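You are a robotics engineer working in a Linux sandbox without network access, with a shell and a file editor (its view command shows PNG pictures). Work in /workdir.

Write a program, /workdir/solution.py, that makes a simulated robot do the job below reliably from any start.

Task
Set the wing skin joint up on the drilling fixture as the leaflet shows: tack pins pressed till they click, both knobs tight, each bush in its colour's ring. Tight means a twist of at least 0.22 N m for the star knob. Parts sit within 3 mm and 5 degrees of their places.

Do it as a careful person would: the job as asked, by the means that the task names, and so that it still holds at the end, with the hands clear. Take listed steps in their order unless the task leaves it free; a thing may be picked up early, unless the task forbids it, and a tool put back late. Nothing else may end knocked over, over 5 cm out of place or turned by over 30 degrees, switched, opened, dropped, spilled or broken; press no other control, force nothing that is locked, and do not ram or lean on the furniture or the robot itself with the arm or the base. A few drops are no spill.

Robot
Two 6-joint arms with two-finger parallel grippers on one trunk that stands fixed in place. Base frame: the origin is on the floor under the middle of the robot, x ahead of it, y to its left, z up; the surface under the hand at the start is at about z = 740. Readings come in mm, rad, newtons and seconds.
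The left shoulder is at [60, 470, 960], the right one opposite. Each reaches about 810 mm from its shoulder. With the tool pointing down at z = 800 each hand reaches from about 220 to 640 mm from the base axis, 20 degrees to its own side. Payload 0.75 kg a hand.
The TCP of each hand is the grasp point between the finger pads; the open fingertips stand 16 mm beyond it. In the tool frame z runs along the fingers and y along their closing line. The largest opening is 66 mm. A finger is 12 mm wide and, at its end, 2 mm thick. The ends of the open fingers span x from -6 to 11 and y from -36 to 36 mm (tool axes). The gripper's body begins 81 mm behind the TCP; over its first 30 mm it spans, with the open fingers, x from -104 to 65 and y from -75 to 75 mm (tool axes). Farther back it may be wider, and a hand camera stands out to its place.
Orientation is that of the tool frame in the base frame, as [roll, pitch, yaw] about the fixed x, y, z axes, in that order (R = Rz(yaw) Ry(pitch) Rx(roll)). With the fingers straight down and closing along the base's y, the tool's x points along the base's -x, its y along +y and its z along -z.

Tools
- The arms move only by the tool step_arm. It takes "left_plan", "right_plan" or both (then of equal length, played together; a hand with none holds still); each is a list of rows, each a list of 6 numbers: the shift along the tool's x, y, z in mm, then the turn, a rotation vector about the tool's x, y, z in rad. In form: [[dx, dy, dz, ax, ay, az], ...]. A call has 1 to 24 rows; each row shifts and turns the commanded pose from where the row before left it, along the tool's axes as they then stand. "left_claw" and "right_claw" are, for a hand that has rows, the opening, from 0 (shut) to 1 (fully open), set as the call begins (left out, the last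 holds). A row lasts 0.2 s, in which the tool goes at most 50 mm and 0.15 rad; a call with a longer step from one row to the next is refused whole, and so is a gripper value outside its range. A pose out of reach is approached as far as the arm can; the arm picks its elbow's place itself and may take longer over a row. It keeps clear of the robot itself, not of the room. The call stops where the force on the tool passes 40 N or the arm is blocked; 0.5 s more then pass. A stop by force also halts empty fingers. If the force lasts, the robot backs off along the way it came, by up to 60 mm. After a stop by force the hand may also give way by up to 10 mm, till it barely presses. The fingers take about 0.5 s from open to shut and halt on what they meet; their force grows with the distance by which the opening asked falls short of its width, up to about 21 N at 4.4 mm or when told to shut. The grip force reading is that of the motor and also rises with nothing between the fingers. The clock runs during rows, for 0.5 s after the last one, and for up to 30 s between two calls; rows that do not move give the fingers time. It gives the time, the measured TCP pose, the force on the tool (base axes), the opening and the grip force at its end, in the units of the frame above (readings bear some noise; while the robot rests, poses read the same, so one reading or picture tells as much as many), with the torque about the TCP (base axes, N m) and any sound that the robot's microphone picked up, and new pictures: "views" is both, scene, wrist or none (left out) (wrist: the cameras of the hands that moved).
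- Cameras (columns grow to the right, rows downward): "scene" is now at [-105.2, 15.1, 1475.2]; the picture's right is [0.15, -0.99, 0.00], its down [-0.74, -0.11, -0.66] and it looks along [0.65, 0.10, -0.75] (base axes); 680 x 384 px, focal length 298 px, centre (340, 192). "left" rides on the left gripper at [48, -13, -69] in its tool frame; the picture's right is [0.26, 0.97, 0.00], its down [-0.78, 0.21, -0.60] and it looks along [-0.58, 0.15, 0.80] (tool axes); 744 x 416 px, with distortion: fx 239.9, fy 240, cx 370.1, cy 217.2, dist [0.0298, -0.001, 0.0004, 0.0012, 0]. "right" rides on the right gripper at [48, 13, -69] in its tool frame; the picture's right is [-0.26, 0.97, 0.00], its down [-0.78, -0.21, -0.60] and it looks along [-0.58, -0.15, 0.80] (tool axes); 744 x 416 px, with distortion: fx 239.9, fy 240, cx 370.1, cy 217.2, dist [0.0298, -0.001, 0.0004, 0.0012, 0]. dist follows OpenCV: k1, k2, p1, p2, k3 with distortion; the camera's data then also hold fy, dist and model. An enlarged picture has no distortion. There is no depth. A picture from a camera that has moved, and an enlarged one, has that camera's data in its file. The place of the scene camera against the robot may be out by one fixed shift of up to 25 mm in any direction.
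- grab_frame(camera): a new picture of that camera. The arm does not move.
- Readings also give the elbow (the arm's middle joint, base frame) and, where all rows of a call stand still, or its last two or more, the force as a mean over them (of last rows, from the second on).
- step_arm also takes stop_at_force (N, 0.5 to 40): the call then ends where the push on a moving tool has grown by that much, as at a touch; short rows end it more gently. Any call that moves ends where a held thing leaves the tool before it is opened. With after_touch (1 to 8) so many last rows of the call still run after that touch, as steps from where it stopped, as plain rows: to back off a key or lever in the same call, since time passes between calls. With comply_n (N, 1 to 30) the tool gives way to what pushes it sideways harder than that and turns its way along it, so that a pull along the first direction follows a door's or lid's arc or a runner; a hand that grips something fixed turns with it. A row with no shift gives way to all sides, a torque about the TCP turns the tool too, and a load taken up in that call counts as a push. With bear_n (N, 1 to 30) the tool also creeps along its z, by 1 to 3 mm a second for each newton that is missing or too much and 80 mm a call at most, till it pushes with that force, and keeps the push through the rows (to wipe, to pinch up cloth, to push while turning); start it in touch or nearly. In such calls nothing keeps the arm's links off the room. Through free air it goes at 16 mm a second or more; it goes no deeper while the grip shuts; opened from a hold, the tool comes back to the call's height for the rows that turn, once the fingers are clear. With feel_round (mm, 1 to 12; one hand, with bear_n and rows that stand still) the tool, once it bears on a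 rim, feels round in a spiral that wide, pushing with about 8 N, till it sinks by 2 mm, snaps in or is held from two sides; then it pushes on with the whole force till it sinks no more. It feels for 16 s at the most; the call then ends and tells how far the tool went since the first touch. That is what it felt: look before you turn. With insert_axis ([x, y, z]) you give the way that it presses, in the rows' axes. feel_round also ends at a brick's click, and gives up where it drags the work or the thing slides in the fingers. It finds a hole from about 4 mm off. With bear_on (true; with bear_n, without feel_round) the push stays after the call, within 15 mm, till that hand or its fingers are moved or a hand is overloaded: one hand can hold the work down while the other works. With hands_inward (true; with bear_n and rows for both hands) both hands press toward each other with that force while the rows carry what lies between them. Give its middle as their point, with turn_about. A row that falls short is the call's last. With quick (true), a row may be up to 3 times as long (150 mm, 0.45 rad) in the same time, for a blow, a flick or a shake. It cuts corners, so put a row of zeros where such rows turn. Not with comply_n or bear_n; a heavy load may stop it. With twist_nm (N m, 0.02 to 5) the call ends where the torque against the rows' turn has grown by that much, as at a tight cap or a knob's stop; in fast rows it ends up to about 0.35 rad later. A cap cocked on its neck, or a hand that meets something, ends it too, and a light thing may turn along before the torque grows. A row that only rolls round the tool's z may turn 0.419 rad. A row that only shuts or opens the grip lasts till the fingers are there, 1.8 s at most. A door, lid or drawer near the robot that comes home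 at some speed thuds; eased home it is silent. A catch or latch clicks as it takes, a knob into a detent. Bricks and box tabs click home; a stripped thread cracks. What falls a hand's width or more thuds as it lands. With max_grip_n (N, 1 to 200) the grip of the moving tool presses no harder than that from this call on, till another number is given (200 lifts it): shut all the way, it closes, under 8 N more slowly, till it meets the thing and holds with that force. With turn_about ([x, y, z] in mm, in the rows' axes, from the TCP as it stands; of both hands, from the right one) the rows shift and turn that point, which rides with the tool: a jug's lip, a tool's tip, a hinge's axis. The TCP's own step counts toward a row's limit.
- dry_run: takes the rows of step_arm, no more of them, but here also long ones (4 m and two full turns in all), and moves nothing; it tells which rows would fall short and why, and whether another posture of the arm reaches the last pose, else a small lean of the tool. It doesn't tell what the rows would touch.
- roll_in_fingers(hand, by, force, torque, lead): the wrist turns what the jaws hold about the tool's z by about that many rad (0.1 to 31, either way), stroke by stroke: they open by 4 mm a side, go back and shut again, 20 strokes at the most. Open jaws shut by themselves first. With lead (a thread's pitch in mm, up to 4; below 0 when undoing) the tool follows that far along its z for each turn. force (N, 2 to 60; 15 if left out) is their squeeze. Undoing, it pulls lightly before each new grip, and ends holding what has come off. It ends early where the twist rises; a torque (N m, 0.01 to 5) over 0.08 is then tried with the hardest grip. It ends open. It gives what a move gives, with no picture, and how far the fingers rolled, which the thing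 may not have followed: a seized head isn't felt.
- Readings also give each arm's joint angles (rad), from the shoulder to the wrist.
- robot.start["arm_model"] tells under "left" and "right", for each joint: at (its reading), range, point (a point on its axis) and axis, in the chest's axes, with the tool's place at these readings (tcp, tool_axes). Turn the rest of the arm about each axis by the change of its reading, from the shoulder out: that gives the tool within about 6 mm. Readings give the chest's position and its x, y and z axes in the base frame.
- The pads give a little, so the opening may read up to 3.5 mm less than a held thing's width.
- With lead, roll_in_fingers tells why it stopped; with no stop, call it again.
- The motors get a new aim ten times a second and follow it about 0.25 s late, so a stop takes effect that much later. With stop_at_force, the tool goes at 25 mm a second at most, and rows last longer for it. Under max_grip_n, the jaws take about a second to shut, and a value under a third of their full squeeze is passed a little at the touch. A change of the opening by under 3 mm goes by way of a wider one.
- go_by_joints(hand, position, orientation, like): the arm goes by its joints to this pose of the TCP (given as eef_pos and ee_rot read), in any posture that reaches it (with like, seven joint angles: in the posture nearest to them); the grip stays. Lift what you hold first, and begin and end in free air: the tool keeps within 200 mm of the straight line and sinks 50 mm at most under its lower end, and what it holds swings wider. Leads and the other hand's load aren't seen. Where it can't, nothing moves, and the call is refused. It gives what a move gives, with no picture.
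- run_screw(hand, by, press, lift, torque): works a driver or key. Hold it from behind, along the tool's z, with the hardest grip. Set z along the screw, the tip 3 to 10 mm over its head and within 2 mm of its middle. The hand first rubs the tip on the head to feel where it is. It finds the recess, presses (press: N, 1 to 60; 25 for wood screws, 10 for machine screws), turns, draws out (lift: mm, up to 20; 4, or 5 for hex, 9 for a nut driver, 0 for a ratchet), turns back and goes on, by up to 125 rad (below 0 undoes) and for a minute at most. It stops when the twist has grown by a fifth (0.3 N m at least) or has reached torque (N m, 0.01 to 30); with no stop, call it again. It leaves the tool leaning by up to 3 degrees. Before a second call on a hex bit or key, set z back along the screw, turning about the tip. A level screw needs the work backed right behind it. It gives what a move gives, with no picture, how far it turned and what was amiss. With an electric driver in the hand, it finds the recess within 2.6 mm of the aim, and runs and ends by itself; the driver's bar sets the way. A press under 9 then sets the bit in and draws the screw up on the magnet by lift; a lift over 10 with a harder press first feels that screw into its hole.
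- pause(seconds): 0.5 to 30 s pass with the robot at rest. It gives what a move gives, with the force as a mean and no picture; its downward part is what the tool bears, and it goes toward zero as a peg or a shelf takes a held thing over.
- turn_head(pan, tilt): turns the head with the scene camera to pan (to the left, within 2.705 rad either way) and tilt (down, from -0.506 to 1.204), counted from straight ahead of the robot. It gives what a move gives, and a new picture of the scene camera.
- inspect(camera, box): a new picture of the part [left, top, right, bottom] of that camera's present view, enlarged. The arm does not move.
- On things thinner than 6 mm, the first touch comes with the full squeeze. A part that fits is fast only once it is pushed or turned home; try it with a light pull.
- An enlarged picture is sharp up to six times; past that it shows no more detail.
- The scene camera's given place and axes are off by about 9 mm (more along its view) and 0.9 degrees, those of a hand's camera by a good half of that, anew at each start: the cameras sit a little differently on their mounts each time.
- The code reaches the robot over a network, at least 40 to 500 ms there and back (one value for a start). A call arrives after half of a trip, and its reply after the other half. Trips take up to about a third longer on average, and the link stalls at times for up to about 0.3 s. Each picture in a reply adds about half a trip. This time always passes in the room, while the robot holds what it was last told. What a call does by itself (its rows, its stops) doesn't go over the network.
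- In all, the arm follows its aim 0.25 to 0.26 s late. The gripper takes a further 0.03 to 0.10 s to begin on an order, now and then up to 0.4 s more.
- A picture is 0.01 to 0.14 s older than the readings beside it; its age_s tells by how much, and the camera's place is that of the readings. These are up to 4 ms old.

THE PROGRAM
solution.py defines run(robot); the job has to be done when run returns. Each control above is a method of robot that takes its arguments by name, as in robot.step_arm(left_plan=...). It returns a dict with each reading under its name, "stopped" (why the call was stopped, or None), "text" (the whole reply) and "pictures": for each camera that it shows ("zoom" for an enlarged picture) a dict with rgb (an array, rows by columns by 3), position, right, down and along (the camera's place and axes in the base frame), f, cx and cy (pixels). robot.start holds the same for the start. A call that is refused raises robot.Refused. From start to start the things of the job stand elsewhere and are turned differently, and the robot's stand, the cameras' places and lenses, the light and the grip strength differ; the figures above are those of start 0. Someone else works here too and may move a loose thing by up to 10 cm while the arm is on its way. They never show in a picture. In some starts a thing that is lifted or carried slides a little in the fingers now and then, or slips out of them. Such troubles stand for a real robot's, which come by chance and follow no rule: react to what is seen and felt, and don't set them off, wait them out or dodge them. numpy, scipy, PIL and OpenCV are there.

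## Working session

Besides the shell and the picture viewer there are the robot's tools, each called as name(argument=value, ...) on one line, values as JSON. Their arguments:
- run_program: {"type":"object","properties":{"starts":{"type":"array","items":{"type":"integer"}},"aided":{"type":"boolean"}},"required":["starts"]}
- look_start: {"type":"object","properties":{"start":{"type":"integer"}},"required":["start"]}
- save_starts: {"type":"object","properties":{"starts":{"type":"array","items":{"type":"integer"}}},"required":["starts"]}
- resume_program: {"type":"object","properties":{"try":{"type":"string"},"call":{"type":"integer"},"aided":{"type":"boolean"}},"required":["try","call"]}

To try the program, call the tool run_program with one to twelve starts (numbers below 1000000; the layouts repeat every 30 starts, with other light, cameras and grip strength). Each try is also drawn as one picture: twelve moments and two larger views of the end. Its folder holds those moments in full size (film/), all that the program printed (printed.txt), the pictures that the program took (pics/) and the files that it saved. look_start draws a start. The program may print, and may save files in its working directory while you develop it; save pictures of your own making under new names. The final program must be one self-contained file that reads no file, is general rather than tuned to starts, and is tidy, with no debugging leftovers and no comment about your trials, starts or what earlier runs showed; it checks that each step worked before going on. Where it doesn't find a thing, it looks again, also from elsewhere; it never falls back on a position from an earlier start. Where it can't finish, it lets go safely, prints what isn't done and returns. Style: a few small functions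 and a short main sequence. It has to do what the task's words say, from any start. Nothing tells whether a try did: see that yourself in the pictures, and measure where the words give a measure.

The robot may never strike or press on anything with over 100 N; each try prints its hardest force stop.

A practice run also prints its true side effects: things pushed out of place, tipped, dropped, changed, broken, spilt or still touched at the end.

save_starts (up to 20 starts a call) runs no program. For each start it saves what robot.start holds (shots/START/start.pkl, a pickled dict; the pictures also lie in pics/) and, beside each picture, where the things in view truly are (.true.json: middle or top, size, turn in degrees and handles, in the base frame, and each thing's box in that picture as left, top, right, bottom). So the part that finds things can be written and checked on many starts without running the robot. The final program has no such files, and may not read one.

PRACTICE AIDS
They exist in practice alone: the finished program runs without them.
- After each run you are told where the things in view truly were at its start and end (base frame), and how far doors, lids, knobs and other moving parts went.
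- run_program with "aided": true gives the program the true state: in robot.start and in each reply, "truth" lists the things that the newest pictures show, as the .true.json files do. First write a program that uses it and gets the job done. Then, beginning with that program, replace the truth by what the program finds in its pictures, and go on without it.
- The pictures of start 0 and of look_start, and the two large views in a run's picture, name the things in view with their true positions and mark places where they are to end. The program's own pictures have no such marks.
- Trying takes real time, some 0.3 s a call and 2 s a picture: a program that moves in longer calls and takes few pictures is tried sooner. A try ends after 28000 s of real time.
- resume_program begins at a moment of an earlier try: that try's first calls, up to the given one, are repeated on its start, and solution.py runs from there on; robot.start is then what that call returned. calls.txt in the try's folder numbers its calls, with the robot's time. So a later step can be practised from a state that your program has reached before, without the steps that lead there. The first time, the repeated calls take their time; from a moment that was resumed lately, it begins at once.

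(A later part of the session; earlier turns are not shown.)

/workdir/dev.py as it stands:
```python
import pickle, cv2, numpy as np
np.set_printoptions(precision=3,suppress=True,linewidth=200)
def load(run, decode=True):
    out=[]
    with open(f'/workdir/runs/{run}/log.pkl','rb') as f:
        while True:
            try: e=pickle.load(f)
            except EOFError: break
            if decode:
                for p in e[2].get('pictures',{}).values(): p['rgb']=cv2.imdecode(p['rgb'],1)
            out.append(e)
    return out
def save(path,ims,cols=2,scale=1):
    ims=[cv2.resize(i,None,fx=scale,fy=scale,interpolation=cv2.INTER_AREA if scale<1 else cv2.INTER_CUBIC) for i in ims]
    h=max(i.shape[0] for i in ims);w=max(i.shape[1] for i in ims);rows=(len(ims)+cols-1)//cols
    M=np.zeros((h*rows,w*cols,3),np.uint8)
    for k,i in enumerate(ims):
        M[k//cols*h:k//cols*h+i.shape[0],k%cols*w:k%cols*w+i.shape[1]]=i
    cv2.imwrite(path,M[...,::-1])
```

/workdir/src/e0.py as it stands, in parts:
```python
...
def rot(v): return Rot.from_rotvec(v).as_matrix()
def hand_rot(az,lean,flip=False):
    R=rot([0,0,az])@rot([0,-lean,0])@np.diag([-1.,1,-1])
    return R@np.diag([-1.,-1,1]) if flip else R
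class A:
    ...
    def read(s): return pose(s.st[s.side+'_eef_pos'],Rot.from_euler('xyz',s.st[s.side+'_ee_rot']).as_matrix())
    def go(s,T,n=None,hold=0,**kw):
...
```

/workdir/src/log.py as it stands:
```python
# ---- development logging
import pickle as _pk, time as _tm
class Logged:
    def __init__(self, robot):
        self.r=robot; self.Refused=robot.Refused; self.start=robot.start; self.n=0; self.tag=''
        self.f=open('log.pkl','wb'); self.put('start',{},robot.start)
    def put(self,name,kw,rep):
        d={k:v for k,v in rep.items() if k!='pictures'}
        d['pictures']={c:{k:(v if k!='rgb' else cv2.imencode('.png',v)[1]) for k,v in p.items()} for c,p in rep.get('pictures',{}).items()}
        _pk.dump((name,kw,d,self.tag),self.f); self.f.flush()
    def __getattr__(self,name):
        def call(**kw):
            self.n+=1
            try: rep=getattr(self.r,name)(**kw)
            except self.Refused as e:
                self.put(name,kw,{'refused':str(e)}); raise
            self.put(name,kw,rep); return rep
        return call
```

```bash
cd /workdir; cat > src/a_base.py <<'EOF'
"""Sets the wing skin joint up on the drilling fixture.

Every part has a solid model whose edges are fitted to the pictures. The fits tell where the
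parts lie, how they sit in the fingers and where the hands truly are. Units: mm, rad, N.
"""
import itertools

import cv2
import numpy as np
from scipy.ndimage import gaussian_filter1d, maximum_filter1d
from scipy.spatial import ConvexHull
from scipy.spatial.transform import Rotation

cv2.setNumThreads(1)
norm, inv = np.linalg.norm, np.linalg.inv
UP = np.array([0., 0., 1.])
TABLE = 740.


class Trouble(Exception):
    """A step did not work."""


# ---------------------------------------------------------------- poses

def turn(vector):
    return cv2.Rodrigues(np.array(vector, float))[0]


def turn_of(matrix):
    return Rotation.from_matrix(matrix).as_rotvec()


def pose(place=(0, 0, 0), axes=np.eye(3)):
    out = np.eye(4)
    out[:3, :3], out[:3, 3] = axes, place
    return out


def flat(x, y, z, yaw=0.):
    return pose((x, y, z), turn(UP * yaw))


def apply(frame, points):
    return np.asarray(points) @ frame[:3, :3].T + frame[:3, 3]


def shifted(frame, by):
    return pose(frame[:3, 3] + by, frame[:3, :3])


def nudged(frame, twist):
    """The frame shifted and turned about its own origin, along the base's axes."""
    return pose(frame[:3, 3] + twist[:3], turn(twist[3:]) @ frame[:3, :3])


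def gap(start, end):
    """The twist that nudges one frame onto another."""
    return np.r_[end[:3, 3] - start[:3, 3], turn_of(end[:3, :3] @ start[:3, :3].T)]


def yaw_of(frame):
    return np.arctan2(frame[1, 0], frame[0, 0])


def unit(vectors):
    return vectors / (norm(vectors, axis=-1, keepdims=True) + 1e-12)


EOF
cat > src/b_solid.py <<'EOF'
# ---------------------------------------------------------------- solid models

COLOURS = dict(wood=(215, 170, 125), plate=(70, 80, 98), steel=(150, 150, 148), alu=(180, 185, 195),
               green=(135, 165, 70), red=(150, 40, 28), brown=(125, 75, 50), blue=(50, 90, 190),
               yellow=(215, 185, 30), white=(230, 230, 230), brass=(175, 120, 25), copper=(200, 90, 25),
               black=(28, 28, 28), grey=(88, 88, 90), hole=(45, 35, 30))


class Hull:
    """A convex solid."""

    def __init__(self, points, colour, edges=True):
        self.points = np.array(points, float)
        self.colour, self.has_edges = colour, edges
        hull = ConvexHull(self.points)
        self.planes = np.unique(hull.equations.round(6), axis=0)
        self.middle = self.points.mean(0)
        self.reach = norm(self.points - self.middle, axis=1).max()
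        self.lines = [self.points[list(set(hull.simplices[i]) & set(hull.simplices[j]))]
                      for i in range(len(hull.simplices)) for j in hull.neighbors[i]
                      if i < j and hull.equations[i, :3] @ hull.equations[j, :3] < .9]

    def edges(self, eye, step):
        return [along_line(a, b, step) for a, b in self.lines]

    def hit(self, eye, rays):
        """Distance along each ray to the surface, and the normal's upward part there."""
        slope = rays @ self.planes[:, :3].T + 1e-12
        far = -(self.planes[:, :3] @ eye + self.planes[:, 3]) / slope
        entry = np.where(slope < 0, far, -np.inf)
        near = entry.max(1)
        inside = (near <= np.where(slope > 0, far, np.inf).min(1)) & (near > 0)
        return np.where(inside, near, np.inf), self.planes[entry.argmax(1), :3]

    def distance(self, points):
        return (points @ self.planes[:, :3].T + self.planes[:, 3]).max(1)


class Rod:
    """An upright cylinder; with no height it is a painted ring or a hole's mouth."""

    def __init__(self, x, y, radius, low, high, colour, edges='tsb'):
        self.xy, self.radius, self.low, self.high = np.array([x, y], float), radius, low, high
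        self.colour, self.has_edges = colour, edges
        self.middle = np.r_[x, y, (low + high) / 2]
        self.reach = np.hypot(radius, (high - low) / 2)

    def edges(self, eye, step):
        angle = np.linspace(0, 2 * np.pi, int(np.clip(8 * self.radius / step, 10, 60)), endpoint=False)
        out = np.c_[np.cos(angle), np.sin(angle), 0 * angle]
        found = [(np.r_[self.xy, z] + self.radius * out, np.cross(UP, out))
                 for z, key in ((self.high, 't'), (self.low, 'b')) if key in self.has_edges]
        dx, dy = eye[:2] - self.xy
        if 's' in self.has_edges and np.hypot(dx, dy) > 1.2 * self.radius:
            for side in (-1, 1):
                a = np.arctan2(dy, dx) + side * np.arccos(self.radius / np.hypot(dx, dy))
                xy = self.xy + self.radius * np.array([np.cos(a), np.sin(a)])
                found.append(along_line(np.r_[xy, self.low], np.r_[xy, self.high], step * .7))
        return found

    def hit(self, eye, rays):
        off = eye[:2] - self.xy
        a, b = (rays[:, :2] ** 2).sum(1) + 1e-12, rays[:, :2] @ off
        square = b * b - a * (off @ off - self.radius ** 2)
        root = np.sqrt(np.abs(square))
        caps = np.sort((np.array([self.low, self.high]) - eye[2]) / (rays[:, 2:] + 1e-12), axis=1)
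        wall = (-b - root) / a
        near = np.maximum(wall, caps[:, 0])
        inside = (square > 0) & (near <= np.minimum((root - b) / a, caps[:, 1])) & (near > 0)
        radial = np.c_[(off + rays[:, :2] * wall[:, None]) / self.radius, 0 * a]
        return np.where(inside, near, np.inf), np.where((wall > caps[:, 0])[:, None], radial, -np.sign(rays[:, 2:]) * UP)

    def distance(self, points):
        side = norm(points[:, :2] - self.xy, axis=1) - self.radius
        end = np.maximum(points[:, 2] - self.high, self.low - points[:, 2])
        return np.where((side > 0) & (end > 0), np.hypot(side, end), np.maximum(side, end))


def along_line(a, b, step):
    count = int(norm(b - a) / step + .4)
    share = (np.arange(count)[:, None] + .5) / max(count, 1)
    return a + share * (b - a), np.tile(unit(b - a), (count, 1))


def box(x, y, length, width, low, high, colour, edges=True):
    corners = itertools.product((x - length / 2, x + length / 2), (y - width / 2, y + width / 2), (low, high))
    return Hull(list(corners), colour, edges)


def disc(x, y, radius, z, colour='hole', layer=2):
    return Rod(x, y, radius, z - .05, z + .02 * layer, colour, 't')


class Body:
    """A rigid thing made of solids. Its frame is given in its parent's, if it has one."""

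    def __init__(self, kind, solids, frame=np.eye(4), parent=None):
        self.kind, self.solids, self.local, self.parent = kind, solids, frame, parent

    @property
    def frame(self):
        return self.parent.frame @ self.local if self.parent else self.local

    @frame.setter
    def frame(self, value):
        self.local = inv(self.parent.frame) @ value if self.parent else value

    @property
    def place(self):
        return self.frame[:3, 3]

    def attach(self, parent):
        frame, self.parent = self.frame, parent
        self.frame = frame

    def rides_on(self, other):
        return self is other or bool(self.parent and self.parent.rides_on(other))


EOF
cat > src/c_fit.py <<'EOF'
# ---------------------------------------------------------------- fitting models to pictures

class View:
    """A picture, taken by the camera that a body stands for."""

    def __init__(self, picture, camera):
        self.camera, self.f = camera, picture['f']
        self.centre = np.array([picture['cx'], picture['cy']]) - .5
        self.rgb = picture['rgb']
        self.smooth = cv2.GaussianBlur(self.rgb.astype(np.float32), (0, 0), .8)
        self.size = np.array(self.rgb.shape[1::-1])

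    def project(self, points):
        seen = apply(inv(self.camera.frame), points)
        return self.f * seen[..., :2] / np.maximum(seen[..., 2:], 1e-3) + self.centre

    def rays(self, pixels):
        pixels = np.atleast_2d(pixels)
        return unit(np.c_[(pixels - self.centre) / self.f, np.ones(len(pixels))] @ self.camera.frame[:3, :3].T)

    def on_level(self, pixels, z):
        rays = self.rays(pixels)
        return self.camera.place + rays * (z - self.camera.place[2]) / rays[:, 2:]

    def shows(self, pixels, margin=3):
        return ((pixels > margin) & (pixels < self.size - 1 - margin)).all(-1)

    def colours(self, pixels):
        grid = np.asarray(pixels, np.float32).reshape(len(pixels), -1, 2)
        found = cv2.remap(self.smooth, grid[..., 0], grid[..., 1], cv2.INTER_CUBIC, borderMode=cv2.BORDER_REPLICATE)
        return found.reshape(pixels.shape[:-1] + (3,))

    def flow(self, points, motion):
        """Pixel motion of points, for each of their motions (points x motions x 3)."""
        axes = self.camera.frame[:3, :3]
        seen, motion = ((points - self.camera.place) @ axes)[:, None], motion @ axes
        return self.f / seen[..., 2:] * (motion[..., :2] - seen[..., :2] / seen[..., 2:] * motion[..., 2:])


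def cast(eye, rays, bodies):
    """Depth, expected colour and body index of what each ray meets first."""
    depth = np.where(rays[:, 2] < -.05, (TABLE - 6 - eye[2]) / np.minimum(rays[:, 2], -.05), 1e4)
    colour, owner = np.tile(np.array(COLOURS['wood'], float), (len(rays), 1)), np.full(len(rays), -1)
    for index, body in enumerate(bodies):
        frame = body.frame
        start, ways = apply(inv(frame), eye), rays @ frame[:3, :3]
        for solid in body.solids:
            to = solid.middle - start
            near = np.flatnonzero(to @ to - np.maximum(ways @ to, 0) ** 2 <= solid.reach ** 2)
            if len(near):
                far, normal = solid.hit(start, ways[near])
                first = far < depth[near]
                shade = .6 + .4 * (normal[first] @ frame[2, :3])
                near = near[first]
                depth[near], owner[near] = far[first], index
                colour[near] = shade[:, None] * COLOURS[solid.colour]
    return depth, colour, owner


class Edges:
    """Points on the visible edges of some bodies in a view, with the colour step expected across each."""

    def __init__(self, view, bodies, scene, spacing=7):
        self.view, eye, parts = view, view.camera.place, [(np.zeros((0, 3)), np.zeros((0, 3)), np.zeros(0, int))]
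        for index, body in enumerate(bodies):
            frame = body.frame
            start = apply(inv(frame), eye)
            for solid in body.solids:
                if solid.has_edges:
                    step = max(spacing * norm(solid.middle - start) / view.f, .5)
                    parts += [(apply(frame, p), t @ frame[:3, :3].T, np.full(len(p), index))
                              for p, t in solid.edges(start, step)]
        points, tangents, owner = map(np.concatenate, zip(*parts))
        keep = view.shows(view.project(points), 5) & ((points - eye) @ view.camera.frame[:3, 2] > 15)
        points, tangents, owner = points[keep], tangents[keep], owner[keep]
        pixels = view.project(points)
        way = view.flow(points, tangents[:, None])[:, 0]
        normal = unit(way) @ np.array([[0., 1], [-1, 0]])
        depth, colour, _ = cast(eye, view.rays(np.r_[pixels, pixels + 1.5 * normal, pixels - 1.5 * normal]), scene)
        colour = colour.reshape(3, -1, 3)
        step, far = colour[1] - colour[2], norm(points - eye, axis=1)
        keep = (depth[:len(far)] > far - .6) & (norm(step, axis=1) > 14) & (norm(way, axis=1) > .15 * view.f / far)
        self.points, self.pixels, self.normal, self.step = points[keep], pixels[keep], normal[keep], unit(step[keep])
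        self.owner = np.array(bodies + [None])[owner[keep]]

    def strength(self, reach):
        """How well the picture shows the expected step, at each whole offset along the normals."""
        if not len(self.pixels):
            return np.zeros((0, 2 * reach + 1))
        line = self.pixels[:, None] + np.arange(-reach - 1, reach + 2)[:, None] * self.normal[:, None]
        side = 2 * self.normal[:, None, ::-1] * (1, -1)
        left, right = self.view.colours(line + side), self.view.colours(line - side)
        mean = (left + right + self.view.colours(line)) / 3
        slope = (mean[:, 2:] - mean[:, :-2]) / 2
        size = norm(slope, axis=2)
        fitting = np.maximum((slope * self.step[:, None]).sum(2), .35 * size)
        crossing = norm(left - right, axis=2)[:, 1:-1] / 4
        return fitting * size ** 2 / (size ** 2 + 3 * crossing ** 2 + 1e-6) * self.view.shows(line[:, 1:-1], 1)


def peaks(strength):
    """Edge quality from 0 to 1 at the strength's local maxima, and their offsets between pixels."""
    before, after = np.roll(strength, 1, 1), np.roll(strength, -1, 1)
    top = (strength >= before) & (strength > after) & (strength > 2)
    top[:, [0, -1]] = False
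    fine = np.clip((after - before) / (2 * (2 * strength - before - after) + 1e-6), -.5, .5)
    return top * strength ** 2 / (strength ** 2 + 36), fine + np.arange(strength.shape[1]) - strength.shape[1] // 2


def search(quality, slopes, start, weight, random):
    """The parameters that put most points on edges: a cross-entropy search within the prior."""
    reach, rows = quality.shape[1] // 2, np.arange(len(quality))
    mean, spread = np.zeros(len(start)), np.eye(len(start)) * 1.1
    for _ in range(14):
        trials = mean + random.standard_normal((300, len(start))) @ spread.T
        trials[0], trials[1] = mean, 0
        moves = trials @ slopes.T
        blur = np.clip(.3 * np.sqrt(moves.var(0).mean()), 1, 8)
        field = gaussian_filter1d(maximum_filter1d(quality, 2 * int(blur) + 1, axis=1), blur * .7, axis=1, mode='constant')
        score = field[rows, np.clip(np.rint(moves).astype(int) + reach, 0, 2 * reach)] @ weight
        order = np.argsort(.5 * ((trials + start) ** 2).sum(1) - score)
        best = trials[order[:30]]
        spread = np.linalg.cholesky(.75 * np.atleast_2d(np.cov((best - mean).T)) + .25 * spread @ spread.T
                                    + 1e-9 * np.eye(len(start)))
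        mean = best[:12].mean(0)
    return mean


def loose(shift, tilt, axes=np.eye(3)):
    """A prior: twists of one standard deviation, as columns; tilt is in degrees."""
    sigma = np.r_[np.broadcast_to(shift, 3), np.radians(np.broadcast_to(tilt, 3))]
    return (np.kron(np.eye(2), axes) * sigma)[:, sigma > 0]


class Fit:
    """Moves the free bodies, within their priors, till the bodies' edges lie on those of the views."""

    def __init__(self, views, bodies, scene, free, rounds=2):
        self.views, self.bodies, self.scene, self.free = views, bodies, scene, free
        self.first = {body: body.local for body in free}
        ends = np.cumsum([0] + [prior.shape[1] for prior in free.values()])
        self.span = {body: slice(a, b) for body, a, b in zip(free, ends, ends[1:])}
        self.x, self.info = np.zeros(ends[-1]), np.eye(ends[-1])
        random = np.random.default_rng(0)
        for scale in (1, .35, .2)[:rounds]:
            edges, slopes, weight = self.linearise(9)
            if len(slopes) >= 8:
                reach = int(np.clip(3 * scale * np.percentile(norm(slopes, axis=1), 80), 6, 110))
                quality = peaks(np.concatenate([e.strength(reach) for e in edges]))[0]
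                self.move(scale * search(quality, slopes * scale, self.x * scale, weight * .5, random))
        for width in (2.2, 1.2):
            self.refine(width)

    def linearise(self, spacing):
        edges = [Edges(view, self.bodies, self.scene, spacing) for view in self.views]
        slopes = []
        for e in edges:
            motion = np.zeros((len(e.points), len(self.x), 3))
            for body, prior in self.free.items():
                share = np.array([owner.rides_on(body) for owner in e.owner], float) - e.view.camera.rides_on(body)
                arm = (e.points - body.place)[:, None]
                motion[:, self.span[body]] = share[:, None, None] * (prior[:3].T + np.cross(prior[3:].T, arm))
            slopes.append((e.view.flow(e.points, motion) * e.normal[:, None]).sum(2))
        self.owner = np.concatenate([e.owner for e in edges])
        self.source = np.concatenate([np.full(len(e.owner), i) for i, e in enumerate(edges)])
        group = np.array([self.bodies.index(o) for o in self.owner], int) * len(edges) + self.source
        return edges, np.concatenate(slopes), np.minimum(1, np.sqrt(120 / np.maximum(np.bincount(group), 1)))[group]

    def move(self, by):
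        self.x = self.x + by
        for body in sorted(self.free, key=lambda b: -sum(b.rides_on(other) for other in self.free)):
            body.frame = nudged(body.frame, self.free[body] @ by[self.span[body]])

    def refine(self, width):
        self.edges, slopes, weight = self.linearise(6)
        quality, offset = peaks(np.concatenate([e.strength(7) for e in self.edges]))
        by, rows = np.zeros(len(self.x)), np.arange(len(slopes))
        for _ in range(8):
            miss = offset - (slopes @ by)[:, None]
            trust = quality * np.exp(-.5 * (miss / width) ** 2)
            pick = trust.argmax(1)
            pull = slopes.T * (trust[rows, pick] * weight)
            self.info = pull @ slopes + np.eye(len(by))
            by = np.linalg.solve(self.info, pull @ offset[rows, pick] - self.x)
        self.miss = miss[rows, pick]
        self.found = (np.abs(self.miss) < 1.6) & (quality[rows, pick] > .2)
        self.move(by)

    def support(self, body=None, view=None):
        """The share and the number of edge points that the pictures bear out."""
        mine = np.array([body is None or owner is body for owner in self.owner], bool)
        if view is not None:
            mine &= self.source == self.views.index(view)
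        return self.found[mine].sum() / max(mine.sum(), 1), int(self.found[mine].sum())

    def spread(self, body):
        """The covariance that is left of the body's twist."""
        part = self.span[body]
        return self.free[body] @ inv(self.info)[part, part] @ self.free[body].T

    def undo(self):
        for body, frame in self.first.items():
            body.local = frame


def camera_frame(picture):
    axes = Rotation.from_matrix(np.c_[picture['right'], picture['down'], picture['along']]).as_matrix()
    return pose(picture['position'], axes)


EOF
cat > tmp/geo.py <<'EOF'
import sys; sys.path.insert(0,'/workdir')
from dev import *
for f in ('a_base','b_solid','c_fit'): exec(open(f'/workdir/src/{f}.py').read())
import json,glob
PM=(-1,1)
G=dict(pl=372,pw=168,ph=12,rx=100,rw=30,rl=160,rh=28,hy=21,hr=3.2,dy=58,dr=2.7,dh=33,sx=73.5,sl=23,sy=30,sw=9,sh=20,bx=155,bl=40,bw=56,bh=30,ux=155,ur=4,uh=85,ox=166,oy=66,
  kt=2,kry=13,krl=155,krw=4,kh=3.6,khy1=20.5,khy2=-16.5,khx=100,gt=2,grl=250,grw=4,ghr=4.7,gh=3.6,ghx=100,ghy=21,gux=155,jl=150,jw=22,jhr=4.7,jx=50,jy=16,jr=11,jh=6.5,jux=155,
  ql=230,qw=92,qh=30,qr=6.7,qx=46,qy=25,hd=14,sr=6,br=3.5,tr=6.5,t0=16,t1=50,pr=3,spr=4.7)
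def models(G):
    g=type('g',(),G); M={}
    c=7
    pts=[(sx*(g.pl/2-a),sy*(g.pw/2-b),z) for sx in PM for sy in PM for a,b in ((0,10),(10,0),(3,3)) for z in (0,g.ph)]
    S=[Hull(pts,'plate')]
    for sx in PM:
        S+=[box(sx*g.rx,0,g.rw,g.rl,g.ph,g.rh,'steel'),box(sx*g.bx,0,g.bl,g.bw,g.ph,g.bh,'steel'),Rod(sx*g.ux,0,g.ur,g.bh,g.uh,'steel','s')]
        for sy in PM:
            S+=[disc(sx*g.rx,sy*g.hy,g.hr,g.rh),Rod(sx*g.rx,sy*g.dy,g.dr,g.rh,g.dh,'steel','s'),box(sx*g.sx,sy*g.sy,g.sl,g.sw,g.ph,g.sh,'steel'),Rod(sx*g.ox,sy*g.oy,5.3,g.ph,g.ph+4,'steel','')]
    M['fixture']=S
    M['board']=[box(0,0,169,50,0,16,'brown')]
    M['skin']=[box(0,0,250,75,0,g.kt,'alu'),box(0,g.kry,g.krl,g.krw,g.kt,24,'alu')]+[disc(sx*g.khx,y,g.kh,g.kt) for sx in PM for y in (g.khy1,g.khy2)]
    M['stringer']=[box(0,0,344,58,0,g.gt,'green'),box(0,0,g.grl,g.grw,g.gt,24,'green')]+[disc(sx*g.ghx,y*g.ghy,g.gh,g.gt) for sx in PM for y in PM]+[disc(sx*g.gux,0,g.ghr,g.gt) for sx in PM]
    S=[box(0,0,g.jl,58,0,12,'red'),box(0,0,344,g.jw,0,12,'red')]+[disc(sx*g.jux,0,g.jhr,12) for sx in PM]
    for x,y,c in ((-1,1,'yellow'),(1,-1,'yellow'),(1,1,'blue'),(-1,-1,'blue'),(0,1,'white'),(0,-1,'white')):
        S+=[disc(x*g.jx,y*g.jy,g.jr,12,c,1),disc(x*g.jx,y*g.jy,g.jh,12)]
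    M['jig']=S
    M['block']=[box(0,0,g.ql,g.qw,0,g.qh,'grey')]+[disc(i*g.qx,y*g.qy,g.qr,g.qh) for i in (0,1,2) for y in PM]
    for c in ('blue','yellow','white'):
        M[c]=[Rod(0,0,g.sr,0,42-g.hd,'steel','s'),Rod(0,0,10,42-g.hd,42,c),disc(0,0,g.br,42)]
    M['spacer']=[Rod(0,0,11,0,24,'brass'),disc(0,0,g.spr,24)]
    M['pin']=[Rod(0,0,g.tr,g.t0,g.t1,'copper'),Rod(0,0,g.pr,g.t1,60,'steel','s')]
    return M
def kind(n):
    return {'backing':'board','skin':'skin','primed':'stringer','drill':'jig','brass':'spacer','copper':'pin'}.get(n.split()[0],n.split()[0])
def draw(fit,k=0,s=1):
    e=fit.edges[k]; im=cv2.resize(e.view.rgb,None,fx=s,fy=s,interpolation=cv2.INTER_CUBIC)
    for p,ok in zip(e.pixels,fit.found[fit.source==k]):
        cv2.circle(im,tuple(np.rint(((p+.5)*s-.5)*8).astype(int)),8,(0,255,0) if ok else (255,0,255),-1,cv2.LINE_AA,3)
    return im
def loadpic(f):
    p=json.load(open(f[:-4]+'.json')); p['rgb']=cv2.imread(f)[...,::-1].copy(); return p
def undist(p):
    if 'dist' not in p: return p
    K=np.array([[p['f'],0,p['cx']-.5],[0,p['fy'],p['cy']-.5],[0,0,1]]); K2=K.copy();K2[1,1]=p['f']
    return dict(p,rgb=cv2.undistort(p['rgb'],K,np.array(p['dist']),None,K2))
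def truth(start,M):
    T=json.load(open(f'/workdir/shots/{start}/pics/000_scene.true.json'))['things']
    return [Body(kind(t['name']),M[kind(t['name'])],flat(*t['centre'][:2],t['foot_top_z'][0],np.radians(t['yaw']))) for t in T]
def findfix(view,M,rest):
    best=None
    for x in (440,480,520,560):
      for y in (-70,-20,35,85,130):
        fx=Body('fixture',M['fixture'],flat(x,y,740,-np.pi/2))
        f=Fit([view],[fx],rest+[fx],{fx:loose((12,12,0),(0,0,3))},1)
        if best is None or f.support()[0]>best[0]: best=(f.support()[0],fx)
    return best
if __name__=='__main__':
    import time
    M=models(G); data=[]
    for s in range(0,11):
        fs=sorted(glob.glob(f'/workdir/runs/004_start{s}/pics/*zoom.png')) if s else [f'/workdir/runs/003_start0/pics/{n}_zoom.png' for n in ('011','010','009')]
        P=[loadpic(f) for f in fs]; cam=Body('cam',[],camera_frame(P[0])); V=[View(p,cam) for p in P]
        B=truth(s,M); t=time.time()
        f=Fit(V,B,B,{cam:loose(16,.7)},3); t=time.time()-t
        sc,fx=findfix(V[2],M,B)
        print(s,f.support(),round(t,2),gap(camera_frame(P[0]),cam.frame),'fix',round(sc,2),fx.place,np.degrees(yaw_of(fx.frame)))
        data.append((fs,cam.frame,fx.frame))
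        if s==0:
            f=Fit(V,B+[fx],B+[fx],{cam:loose(1,.1)},0); save('/workdir/tmp/a.png',[draw(f,k) for k in range(3)])
    pickle.dump(data,open('/workdir/tmp/scenefits.pkl','wb'))
EOF
python3 tmp/geo.py
```

```text
0 (np.float64(0.8834645669291339), 1683) 0.99 [-10.114   5.85   19.986  -0.001   0.003   0.009] fix 0.72 [499.358  40.105 740.   ] -89.93176476997071
1 (np.float64(0.9481302774427021), 2358) 1.16 [ 5.262 -1.091 25.192 -0.003 -0.001 -0.007] fix 0.87 [499.389  39.762 740.   ] -89.93206846487975
2 (np.float64(0.9122596153846154), 2277) 1.0 [ 5.601  0.203  1.68  -0.003  0.016 -0.012] fix 0.84 [449.079 -10.17  740.   ] -89.92594677207592
3 (np.float64(0.9538893344025662), 2379) 1.24 [ 8.831  0.208 16.87   0.012  0.007 -0.   ] fix 0.82 [499.188  39.799 740.   ] -89.97999696696667
4 (np.float64(0.9463925836356308), 2348) 1.15 [-5.358 14.78  20.38  -0.005 -0.002  0.   ] fix 0.82 [499.401  39.761 740.   ] -89.94055402038681
5 (np.float64(0.9514200298953662), 2546) 1.17 [ 1.046 -2.755  6.549 -0.003  0.001  0.015] fix 0.83 [499.519  40.003 740.   ] -89.94733533077674
6 (np.float64(0.9657075285770595), 2450) 0.98 [-1.334  8.104 16.69   0.011 -0.001 -0.014] fix 0.87 [499.349 -60.203 740.   ] -89.9474617076885
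7 (np.float64(0.9559487951807228), 2539) 1.24 [ -0.689 -11.918   4.167  -0.013  -0.01   -0.017] fix 0.85 [499.025  39.887 740.   ] -89.96117708417478
8 (np.float64(0.9547872340425532), 2154) 0.99 [-2.9   -2.464 24.962  0.001  0.004 -0.005] fix 0.85 [449.165  89.682 740.   ] -89.9193163649307
9 (np.float64(0.9429672447013487), 2447) 1.03 [ 7.578 12.538 -4.225 -0.011 -0.013 -0.009] fix 0.86 [499.483 -60.189 740.   ] -89.91609950643056
10 (np.float64(0.9392649903288202), 2428) 1.32 [20.593 10.251  1.315 -0.008 -0.007  0.   ] fix 0.86 [499.419 -10.008 740.   ] -89.97006112665493
```

View /workdir/tmp/a.png

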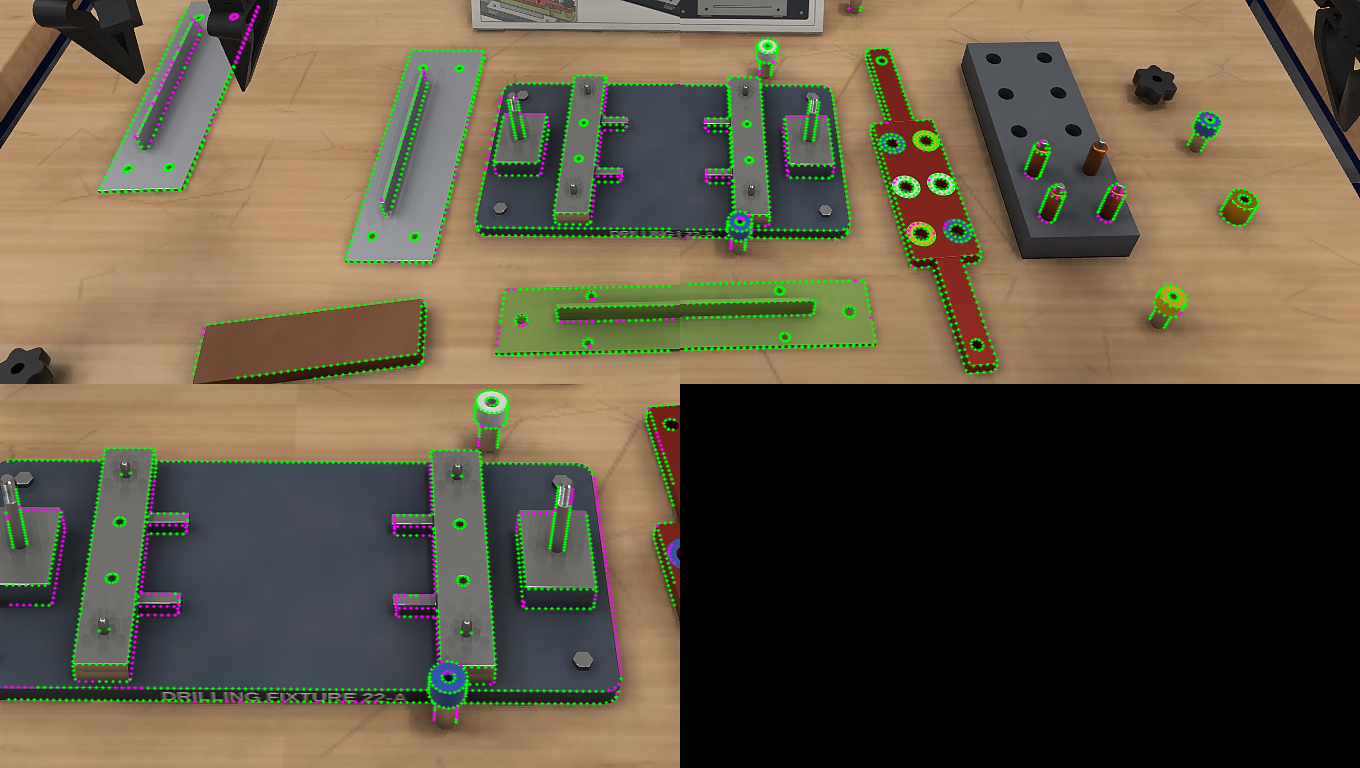

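```bash
cd /workdir; cat > src/e2.py <<'EOF'
def zoom(robot,cam,P,half):
    c=robot.grab_frame(camera=cam)['pictures'][cam]
    d=np.array(P)-c['position']; z=d@c['along']
    u,v=c['cx']+c['f']*(d@c['right'])/z,c['cy']+c['f']*(d@c['down'])/z; h=half*c['f']/z
    robot.inspect(camera=cam,box=[int(max(0,u-h)),int(max(0,v-h)),int(u+h),int(v+h)])
def run(robot):
    import sys,time; sys.stdout=open('out.txt','w',buffering=1)
    robot=Logged(robot)
    L,R=A(robot,'left'),A(robot,'right')
    R.go(pose([380,-470,1080],hand_rot(0,0)))
    robot.turn_head(pan=0.3,tilt=0.6)
    for az,lean in ((0,0),(-np.pi/2,0)):
        Rm=rot([0,-.0,0])@hand_rot(az,lean)
        Rm=rot([0,.45,0])@Rm
        L.go(pose([330,200,1050],Rm),left_claw=.3); zoom(robot,'scene',L.cmd[:3,3]-70*Rm[:,2],120)
    L.go(pose([380,470,900],hand_rot(0,0)),left_claw=0)
    L.go(pose([350,520,790],hand_rot(0,0)))
    t=time.time()
    st=L.go(pose([350,520,735],hand_rot(0,0)),n=11,stop_at_force=6); print(st['text'],time.time()-t)
    L.go(L.cmd); L.go(L.cmd)
    T=L.cmd.copy();T[2,3]+=40; L.go(T)
    T=L.cmd.copy();T[2,3]-=44; st=L.go(T,n=22,stop_at_force=12); print(st['text'])
    L.go(L.cmd)
    T=L.cmd.copy();T[2,3]+=40; L.go(T)
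    T=L.cmd.copy();T[2,3]-=30; L.go(T)
    t=time.time(); st=L.go(L.cmd,n=10,bear_n=10); print(st['text'],time.time()-t)
    L.go(L.cmd)
    T=L.cmd.copy();T[2,3]+=100; L.go(T)
    L.go(pose([380,470,1080],hand_rot(0,0)))
    for p,az,lean,back in (((518,-480,765),0,.4,(-40,0,40)),((550,-445,750),0,.2,(-30,0,50)),((443,-489,752),0,.3,(-30,0,45)),((420,-360,795),0,.5,(-35,0,30)),((414,-215,752),0.3,.2,(-30,0,45)),((500,-115,810),.7,.5,(-25,-20,30)),((442,-60,770),.7,.3,(-15,-10,60))):
        R.go(pose(np.add(p,back)+[0,0,80],hand_rot(az,lean)),right_claw=1)
        R.go(pose(np.add(p,back),hand_rot(az,lean)),hold=2); t=time.time(); zoom(robot,'right',p,42); print(time.time()-t)
        R.go(pose(np.add(p,back)+[0,0,80],hand_rot(az,lean)))
EOF
cat src/e0.py src/log.py src/e2.py > solution.py
```

```text
(no output)
```

run_program(starts=[0], aided=true)

```text
start 0: the program ran to its end; ended at 66 s after 57 calls; force stops 0; side effects: none; picture: runs/006_start0/film.png
truly, at the start (base frame, mm): backing board middle [307.0, 333.0, 748.0], turned -81.0 degrees; skin panel middle [512.0, 294.0, 752.0], turned 0.0 degrees; skin panel middle [584.0, 542.0, 752.0], turned 3.0 degrees; primed splice stringer middle [338.0, 18.0, 752.0], turned -88.0 degrees; drill jig bar middle [464.0, -216.0, 746.0], turned -174.0 degrees; blue slip bush middle [403.0, -48.0, 761.0], turned -28.0 degrees; blue slip bush middle [518.0, -480.0, 761.0], turned 5.0 degrees; yellow slip bush middle [703.0, -184.0, 761.0], turned -92.0 degrees; yellow slip bush middle [336.0, -385.0, 761.0], turned -83.0 degrees; white slip bush middle [608.0, -83.0, 761.0], turned 160.0 degrees; white slip bush middle [752.0, -257.0, 761.0], turned -62.0 degrees; brass spacer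 middle [443.0, -489.0, 752.0], turned 56.0 degrees; brass spacer middle [741.0, -426.0, 752.0], turned 158.0 degrees; copper tack pin middle [419.0, -310.0, 784.0], turned -88.0 degrees; copper tack pin middle [420.0, -360.0, 784.0], turned -88.0 degrees; copper tack pin middle [465.0, -309.0, 784.0], turned -88.0 degrees
truly, at the end (base frame, mm): backing board middle [307.0, 333.0, 748.0], turned -81.0 degrees; skin panel middle [512.0, 294.0, 752.0], turned 0.0 degrees; skin panel middle [584.0, 542.0, 752.0], turned 3.0 degrees; primed splice stringer middle [338.0, 18.0, 752.0], turned -88.0 degrees; drill jig bar middle [464.0, -216.0, 746.0], turned -174.0 degrees; blue slip bush middle [403.0, -48.0, 761.0], turned -28.0 degrees; blue slip bush middle [518.0, -480.0, 761.0], turned 5.0 degrees; yellow slip bush middle [703.0, -184.0, 761.0], turned -92.0 degrees; white slip bush middle [608.0, -83.0, 761.0], turned 160.0 degrees; white slip bush middle [752.0, -257.0, 761.0], turned -62.0 degrees; brass spacer middle [443.0, -489.0, 752.0], turned 56.0 degrees; copper tack pin middle [419.0, -310.0, 784.0], turned -88.0 degrees; copper tack pin middle [420.0, -360.0, 784.0], turned -88.0 degrees; copper tack pin middle [465.0, -309.0, 784.0], turned -88.0 degrees; copper tack pin middle [466.0, -359.0, 784.0], turned -88.0 degrees; star knob middle [276.0, 543.0, 753.0], turned -118.0 degrees
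```

```bash
cd /workdir; sed -n '5,200p' runs/006_start0/out.txt | grep -v -E "^(right_|chest|head|left_(elbow|joint|grip|wrist|ee_rot)|left joints)" | cut -c1-260 | tr -s ' ' | head -48;  python3 - <<'EOF'
from dev import *
L=load('006_start0')
im=[p['rgb'] for e in L for c,p in e[2]['pictures'].items() if c=='zoom']
im[:2]=[(255*(i/255.)**.55).astype(np.uint8) for i in im[:2]]
save('tmp/a.png',im[:8],2)
EOF
```

```text
left 14.3 [350. 520. 790.] err [ 3.7 -5.7 0.7] [-1.18 -0.29 -0.09] [2.2, -1.1, 2.6] [0.0, 0.08, 0.02] 
left 16.7 [350. 520. 735.] err [ 3.5 -5.6 20.6] [-1.12 -0.29 0.09] [1.5, 0.5, 3.5] [-0.07, 0.04, -0.05] stopped in row 9 (left hand): the force on the tool changed by as much as was asked; the commanded pose now lies on the row's line, as far along as the too
time_s: 16.7
left_eef_pos: [353.5, 514.4, 755.6]
left_ft_force: [1.5, 0.5, 3.5]
stopped in row 9 (left hand): the force on the tool changed by as much as was asked; the commanded pose now lies on the row's line, as far along as the tool got 1.1066343784332275
left 17.5 [350. 520. 735.] err [ 3.4 -5.6 20.6] [-1.12 -0.29 0.09] [0.4, 0.7, 4.3] [-0.05, 0.11, 0.0] 
left 18.3 [350. 520. 735.] err [ 3.4 -5.6 20.6] [-1.12 -0.4 0.09] [0.6, 1.4, 3.1] [-0.1, 0.14, 0.0] 
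left 19.3 [350. 520. 775.] err [ 0. -6.3 16.1] [-1.18 0.29 0.09] [-0.7, 0.2, -5.1] [-0.04, -0.03, -0.1] 
left 24.2 [350. 520. 731.] err [ 4.9 -4.9 24.6] [-0.89 -0.8 0.2 ] [-0.6, -0.4, 8.6] [0.03, 0.21, 0.07] 
time_s: 24.2
left_eef_pos: [354.9, 515.1, 755.6]
left_ft_force: [-0.6, -0.4, 8.6]
left 25.0 [350. 520. 731.] err [ 4.9 -4.9 24.5] [-0.89 -0.8 0.2 ] [-2.2, -0.5, 10.0] [0.04, 0.22, 0.0] 
left 26.0 [350. 520. 771.] err [ 0.4 -6.1 16.9] [-1.18 0.23 0.04] [1.0, 0.6, -4.1] [-0.02, -0.09, 0.0] 
left 27.0 [350. 520. 741.] err [ 5.9 -4.9 24.7] [-0.89 -0.97 0.08] [1.4, -1.3, 3.1] [0.02, 0.07, -0.03] 
left 29.6 [350. 520. 741.] err [ 5.5 -4.7 14.3] [-0.89 -0.92 0.26] [-2.6, 1.2, 13.8] [-0.02, 0.28, 0.03] 
time_s: 29.6
left_eef_pos: [355.5, 515.3, 755.3]
left_ft_force: [-2.6, 1.2, 13.8]
left_mean force: [-1.87, 0.15, 11.49]
left 30.3 [350. 520. 741.] err [ 5.5 -4.7 14.3] [-0.89 -0.92 0.26] [-2.2, 0.9, 13.9] [0.0, 0.25, 0.03] 
left 31.7 [350. 520. 841.] err [-2. -6.4 4.4] [-1.24 0.4 -0.09] [-0.7, -0.8, -4.2] [-0.11, -0.04, -0.01] 
left 34.1 [ 380. 470. 1080.] err [-1.2 1.4 6.7] [-0.89 -0.17 0.09] [-7.7, 0.6, -4.7] [-0.12, -0.01, -0.08] 
right 36.3 [ 478. -480. 885.] err [-0.8 6.7 3.2] [ 0.56 -0.06 0.15] [1.7, -0.6, 3.9] [0.04, 0.06, 0.08] 
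right 37.9 [ 478. -480. 805.] err [1. 6.3 2.4] [ 0.56 -0.29 -0.08] [2.4, 1.1, 3.0] [0.0, 0.11, -0.06] 
2.0239169597625732
right 39.3 [ 478. -480. 885.] err [ -7.7 6.3 -10.8] [0.45 1.49 0.28] [-0.5, 0.1, -5.9] [0.02, -0.08, 0.05] 
right 40.4 [ 520. -445. 880.] err [-7.9 2.5 -2.4] [ 0.48 0.06 -0.11] [-9.5, -1.6, 0.1] [-0.01, 0.04, 0.12] 
right 41.9 [ 520. -445. 800.] err [0. 3.9 3.4] [ 0.59 -0.23 -0.08] [0.8, -0.4, 2.9] [0.01, 0.13, 0.06] 
2.027768611907959
right 43.4 [ 520. -445. 880.] err [ -7. 2.7 -12.2] [ 0.49 1.77 -0.29] [-0.5, 0.6, -5.1] [-0.01, -0.08, -0.02] 
right 44.7 [ 413. -489. 877.] err [ 0.1 4. -2.9] [0.47 0.8 0.05] [7.4, 1.1, -2.6] [0.03, 0.12, -0.06] 
right 46.3 [ 413. -489. 797.] err [0.4 4.5 3.7] [ 0.69 -0.35 0.01] [0.8, -0.4, 4.1] [0.03, 0.13, 0.01] 
2.0496277809143066
right 47.8 [ 413. -489. 877.] err [-7.1 4.8 -9.1] [0.63 1.32 0.39] [-0.3, -0.3, -5.7] [0.0, -0.05, 0.05] 
right 49.4 [ 385. -360. 905.] err [-2.6 1.3 -1.7] [-0.18 0.86 -0.3 ] [5.2, 1.5, -2.5] [-0.01, 0.04, 0.02] 
right 51.0 [ 385. -360. 825.] err [2.6 4.5 4.1] [ 0.43 -0.63 0.22] [0.9, 0.8, 3.1] [-0.12, 0.04, -0.05] 
2.1618854999542236
right 52.5 [ 385. -360. 905.] err [-3. 0.6 -7.4] [-0.28 0.86 -0.36] [-0.7, -1.3, -6.0] [0.08, -0.04, -0.02] 
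right 54.0 [ 384. -215. 877.] err [-2. -1.4 -0.8] [-0.24 0.11 -0.35] [-6.3, -5.5, -0.6] [-0.02, -0.04, -0.06] 
right 55.6 [ 384. -215. 797.] err [2.8 4.3 3.7] [ 0.26 -0.16 0.08] [1.9, 0.5, 3.7] [-0.05, 0.16, 0.03] 
2.2416181564331055
right 57.1 [ 384. -215. 877.] err [ -3.1 -1.7 -10.6] [-0.97 1.14 -0.54] [-0.8, -1.2, -4.7] [0.01, -0.07, -0.05] 
right 58.7 [ 475. -135. 920.] err [-5.7 0.1 -1.7] [-0.61 0.61 -0.35] [-8.4, -6.2, -0.2] [-0.11, 0.17, -0.04] 
right 60.2 [ 475. -135. 840.] err [-1. 4.5 2.8] [ 0.17 -0.16 -0.18] [0.8, 1.6, 4.2] [-0.13, 0.1, -0.07] 
2.4386191368103027
right 61.7 [ 475. -135. 920.] err [ -4.4 1.3 -16.4] [-1.15 1.42 -0.29] [0.0, -0.3, -4.7] [0.08, -0.05, 0.0] 
```

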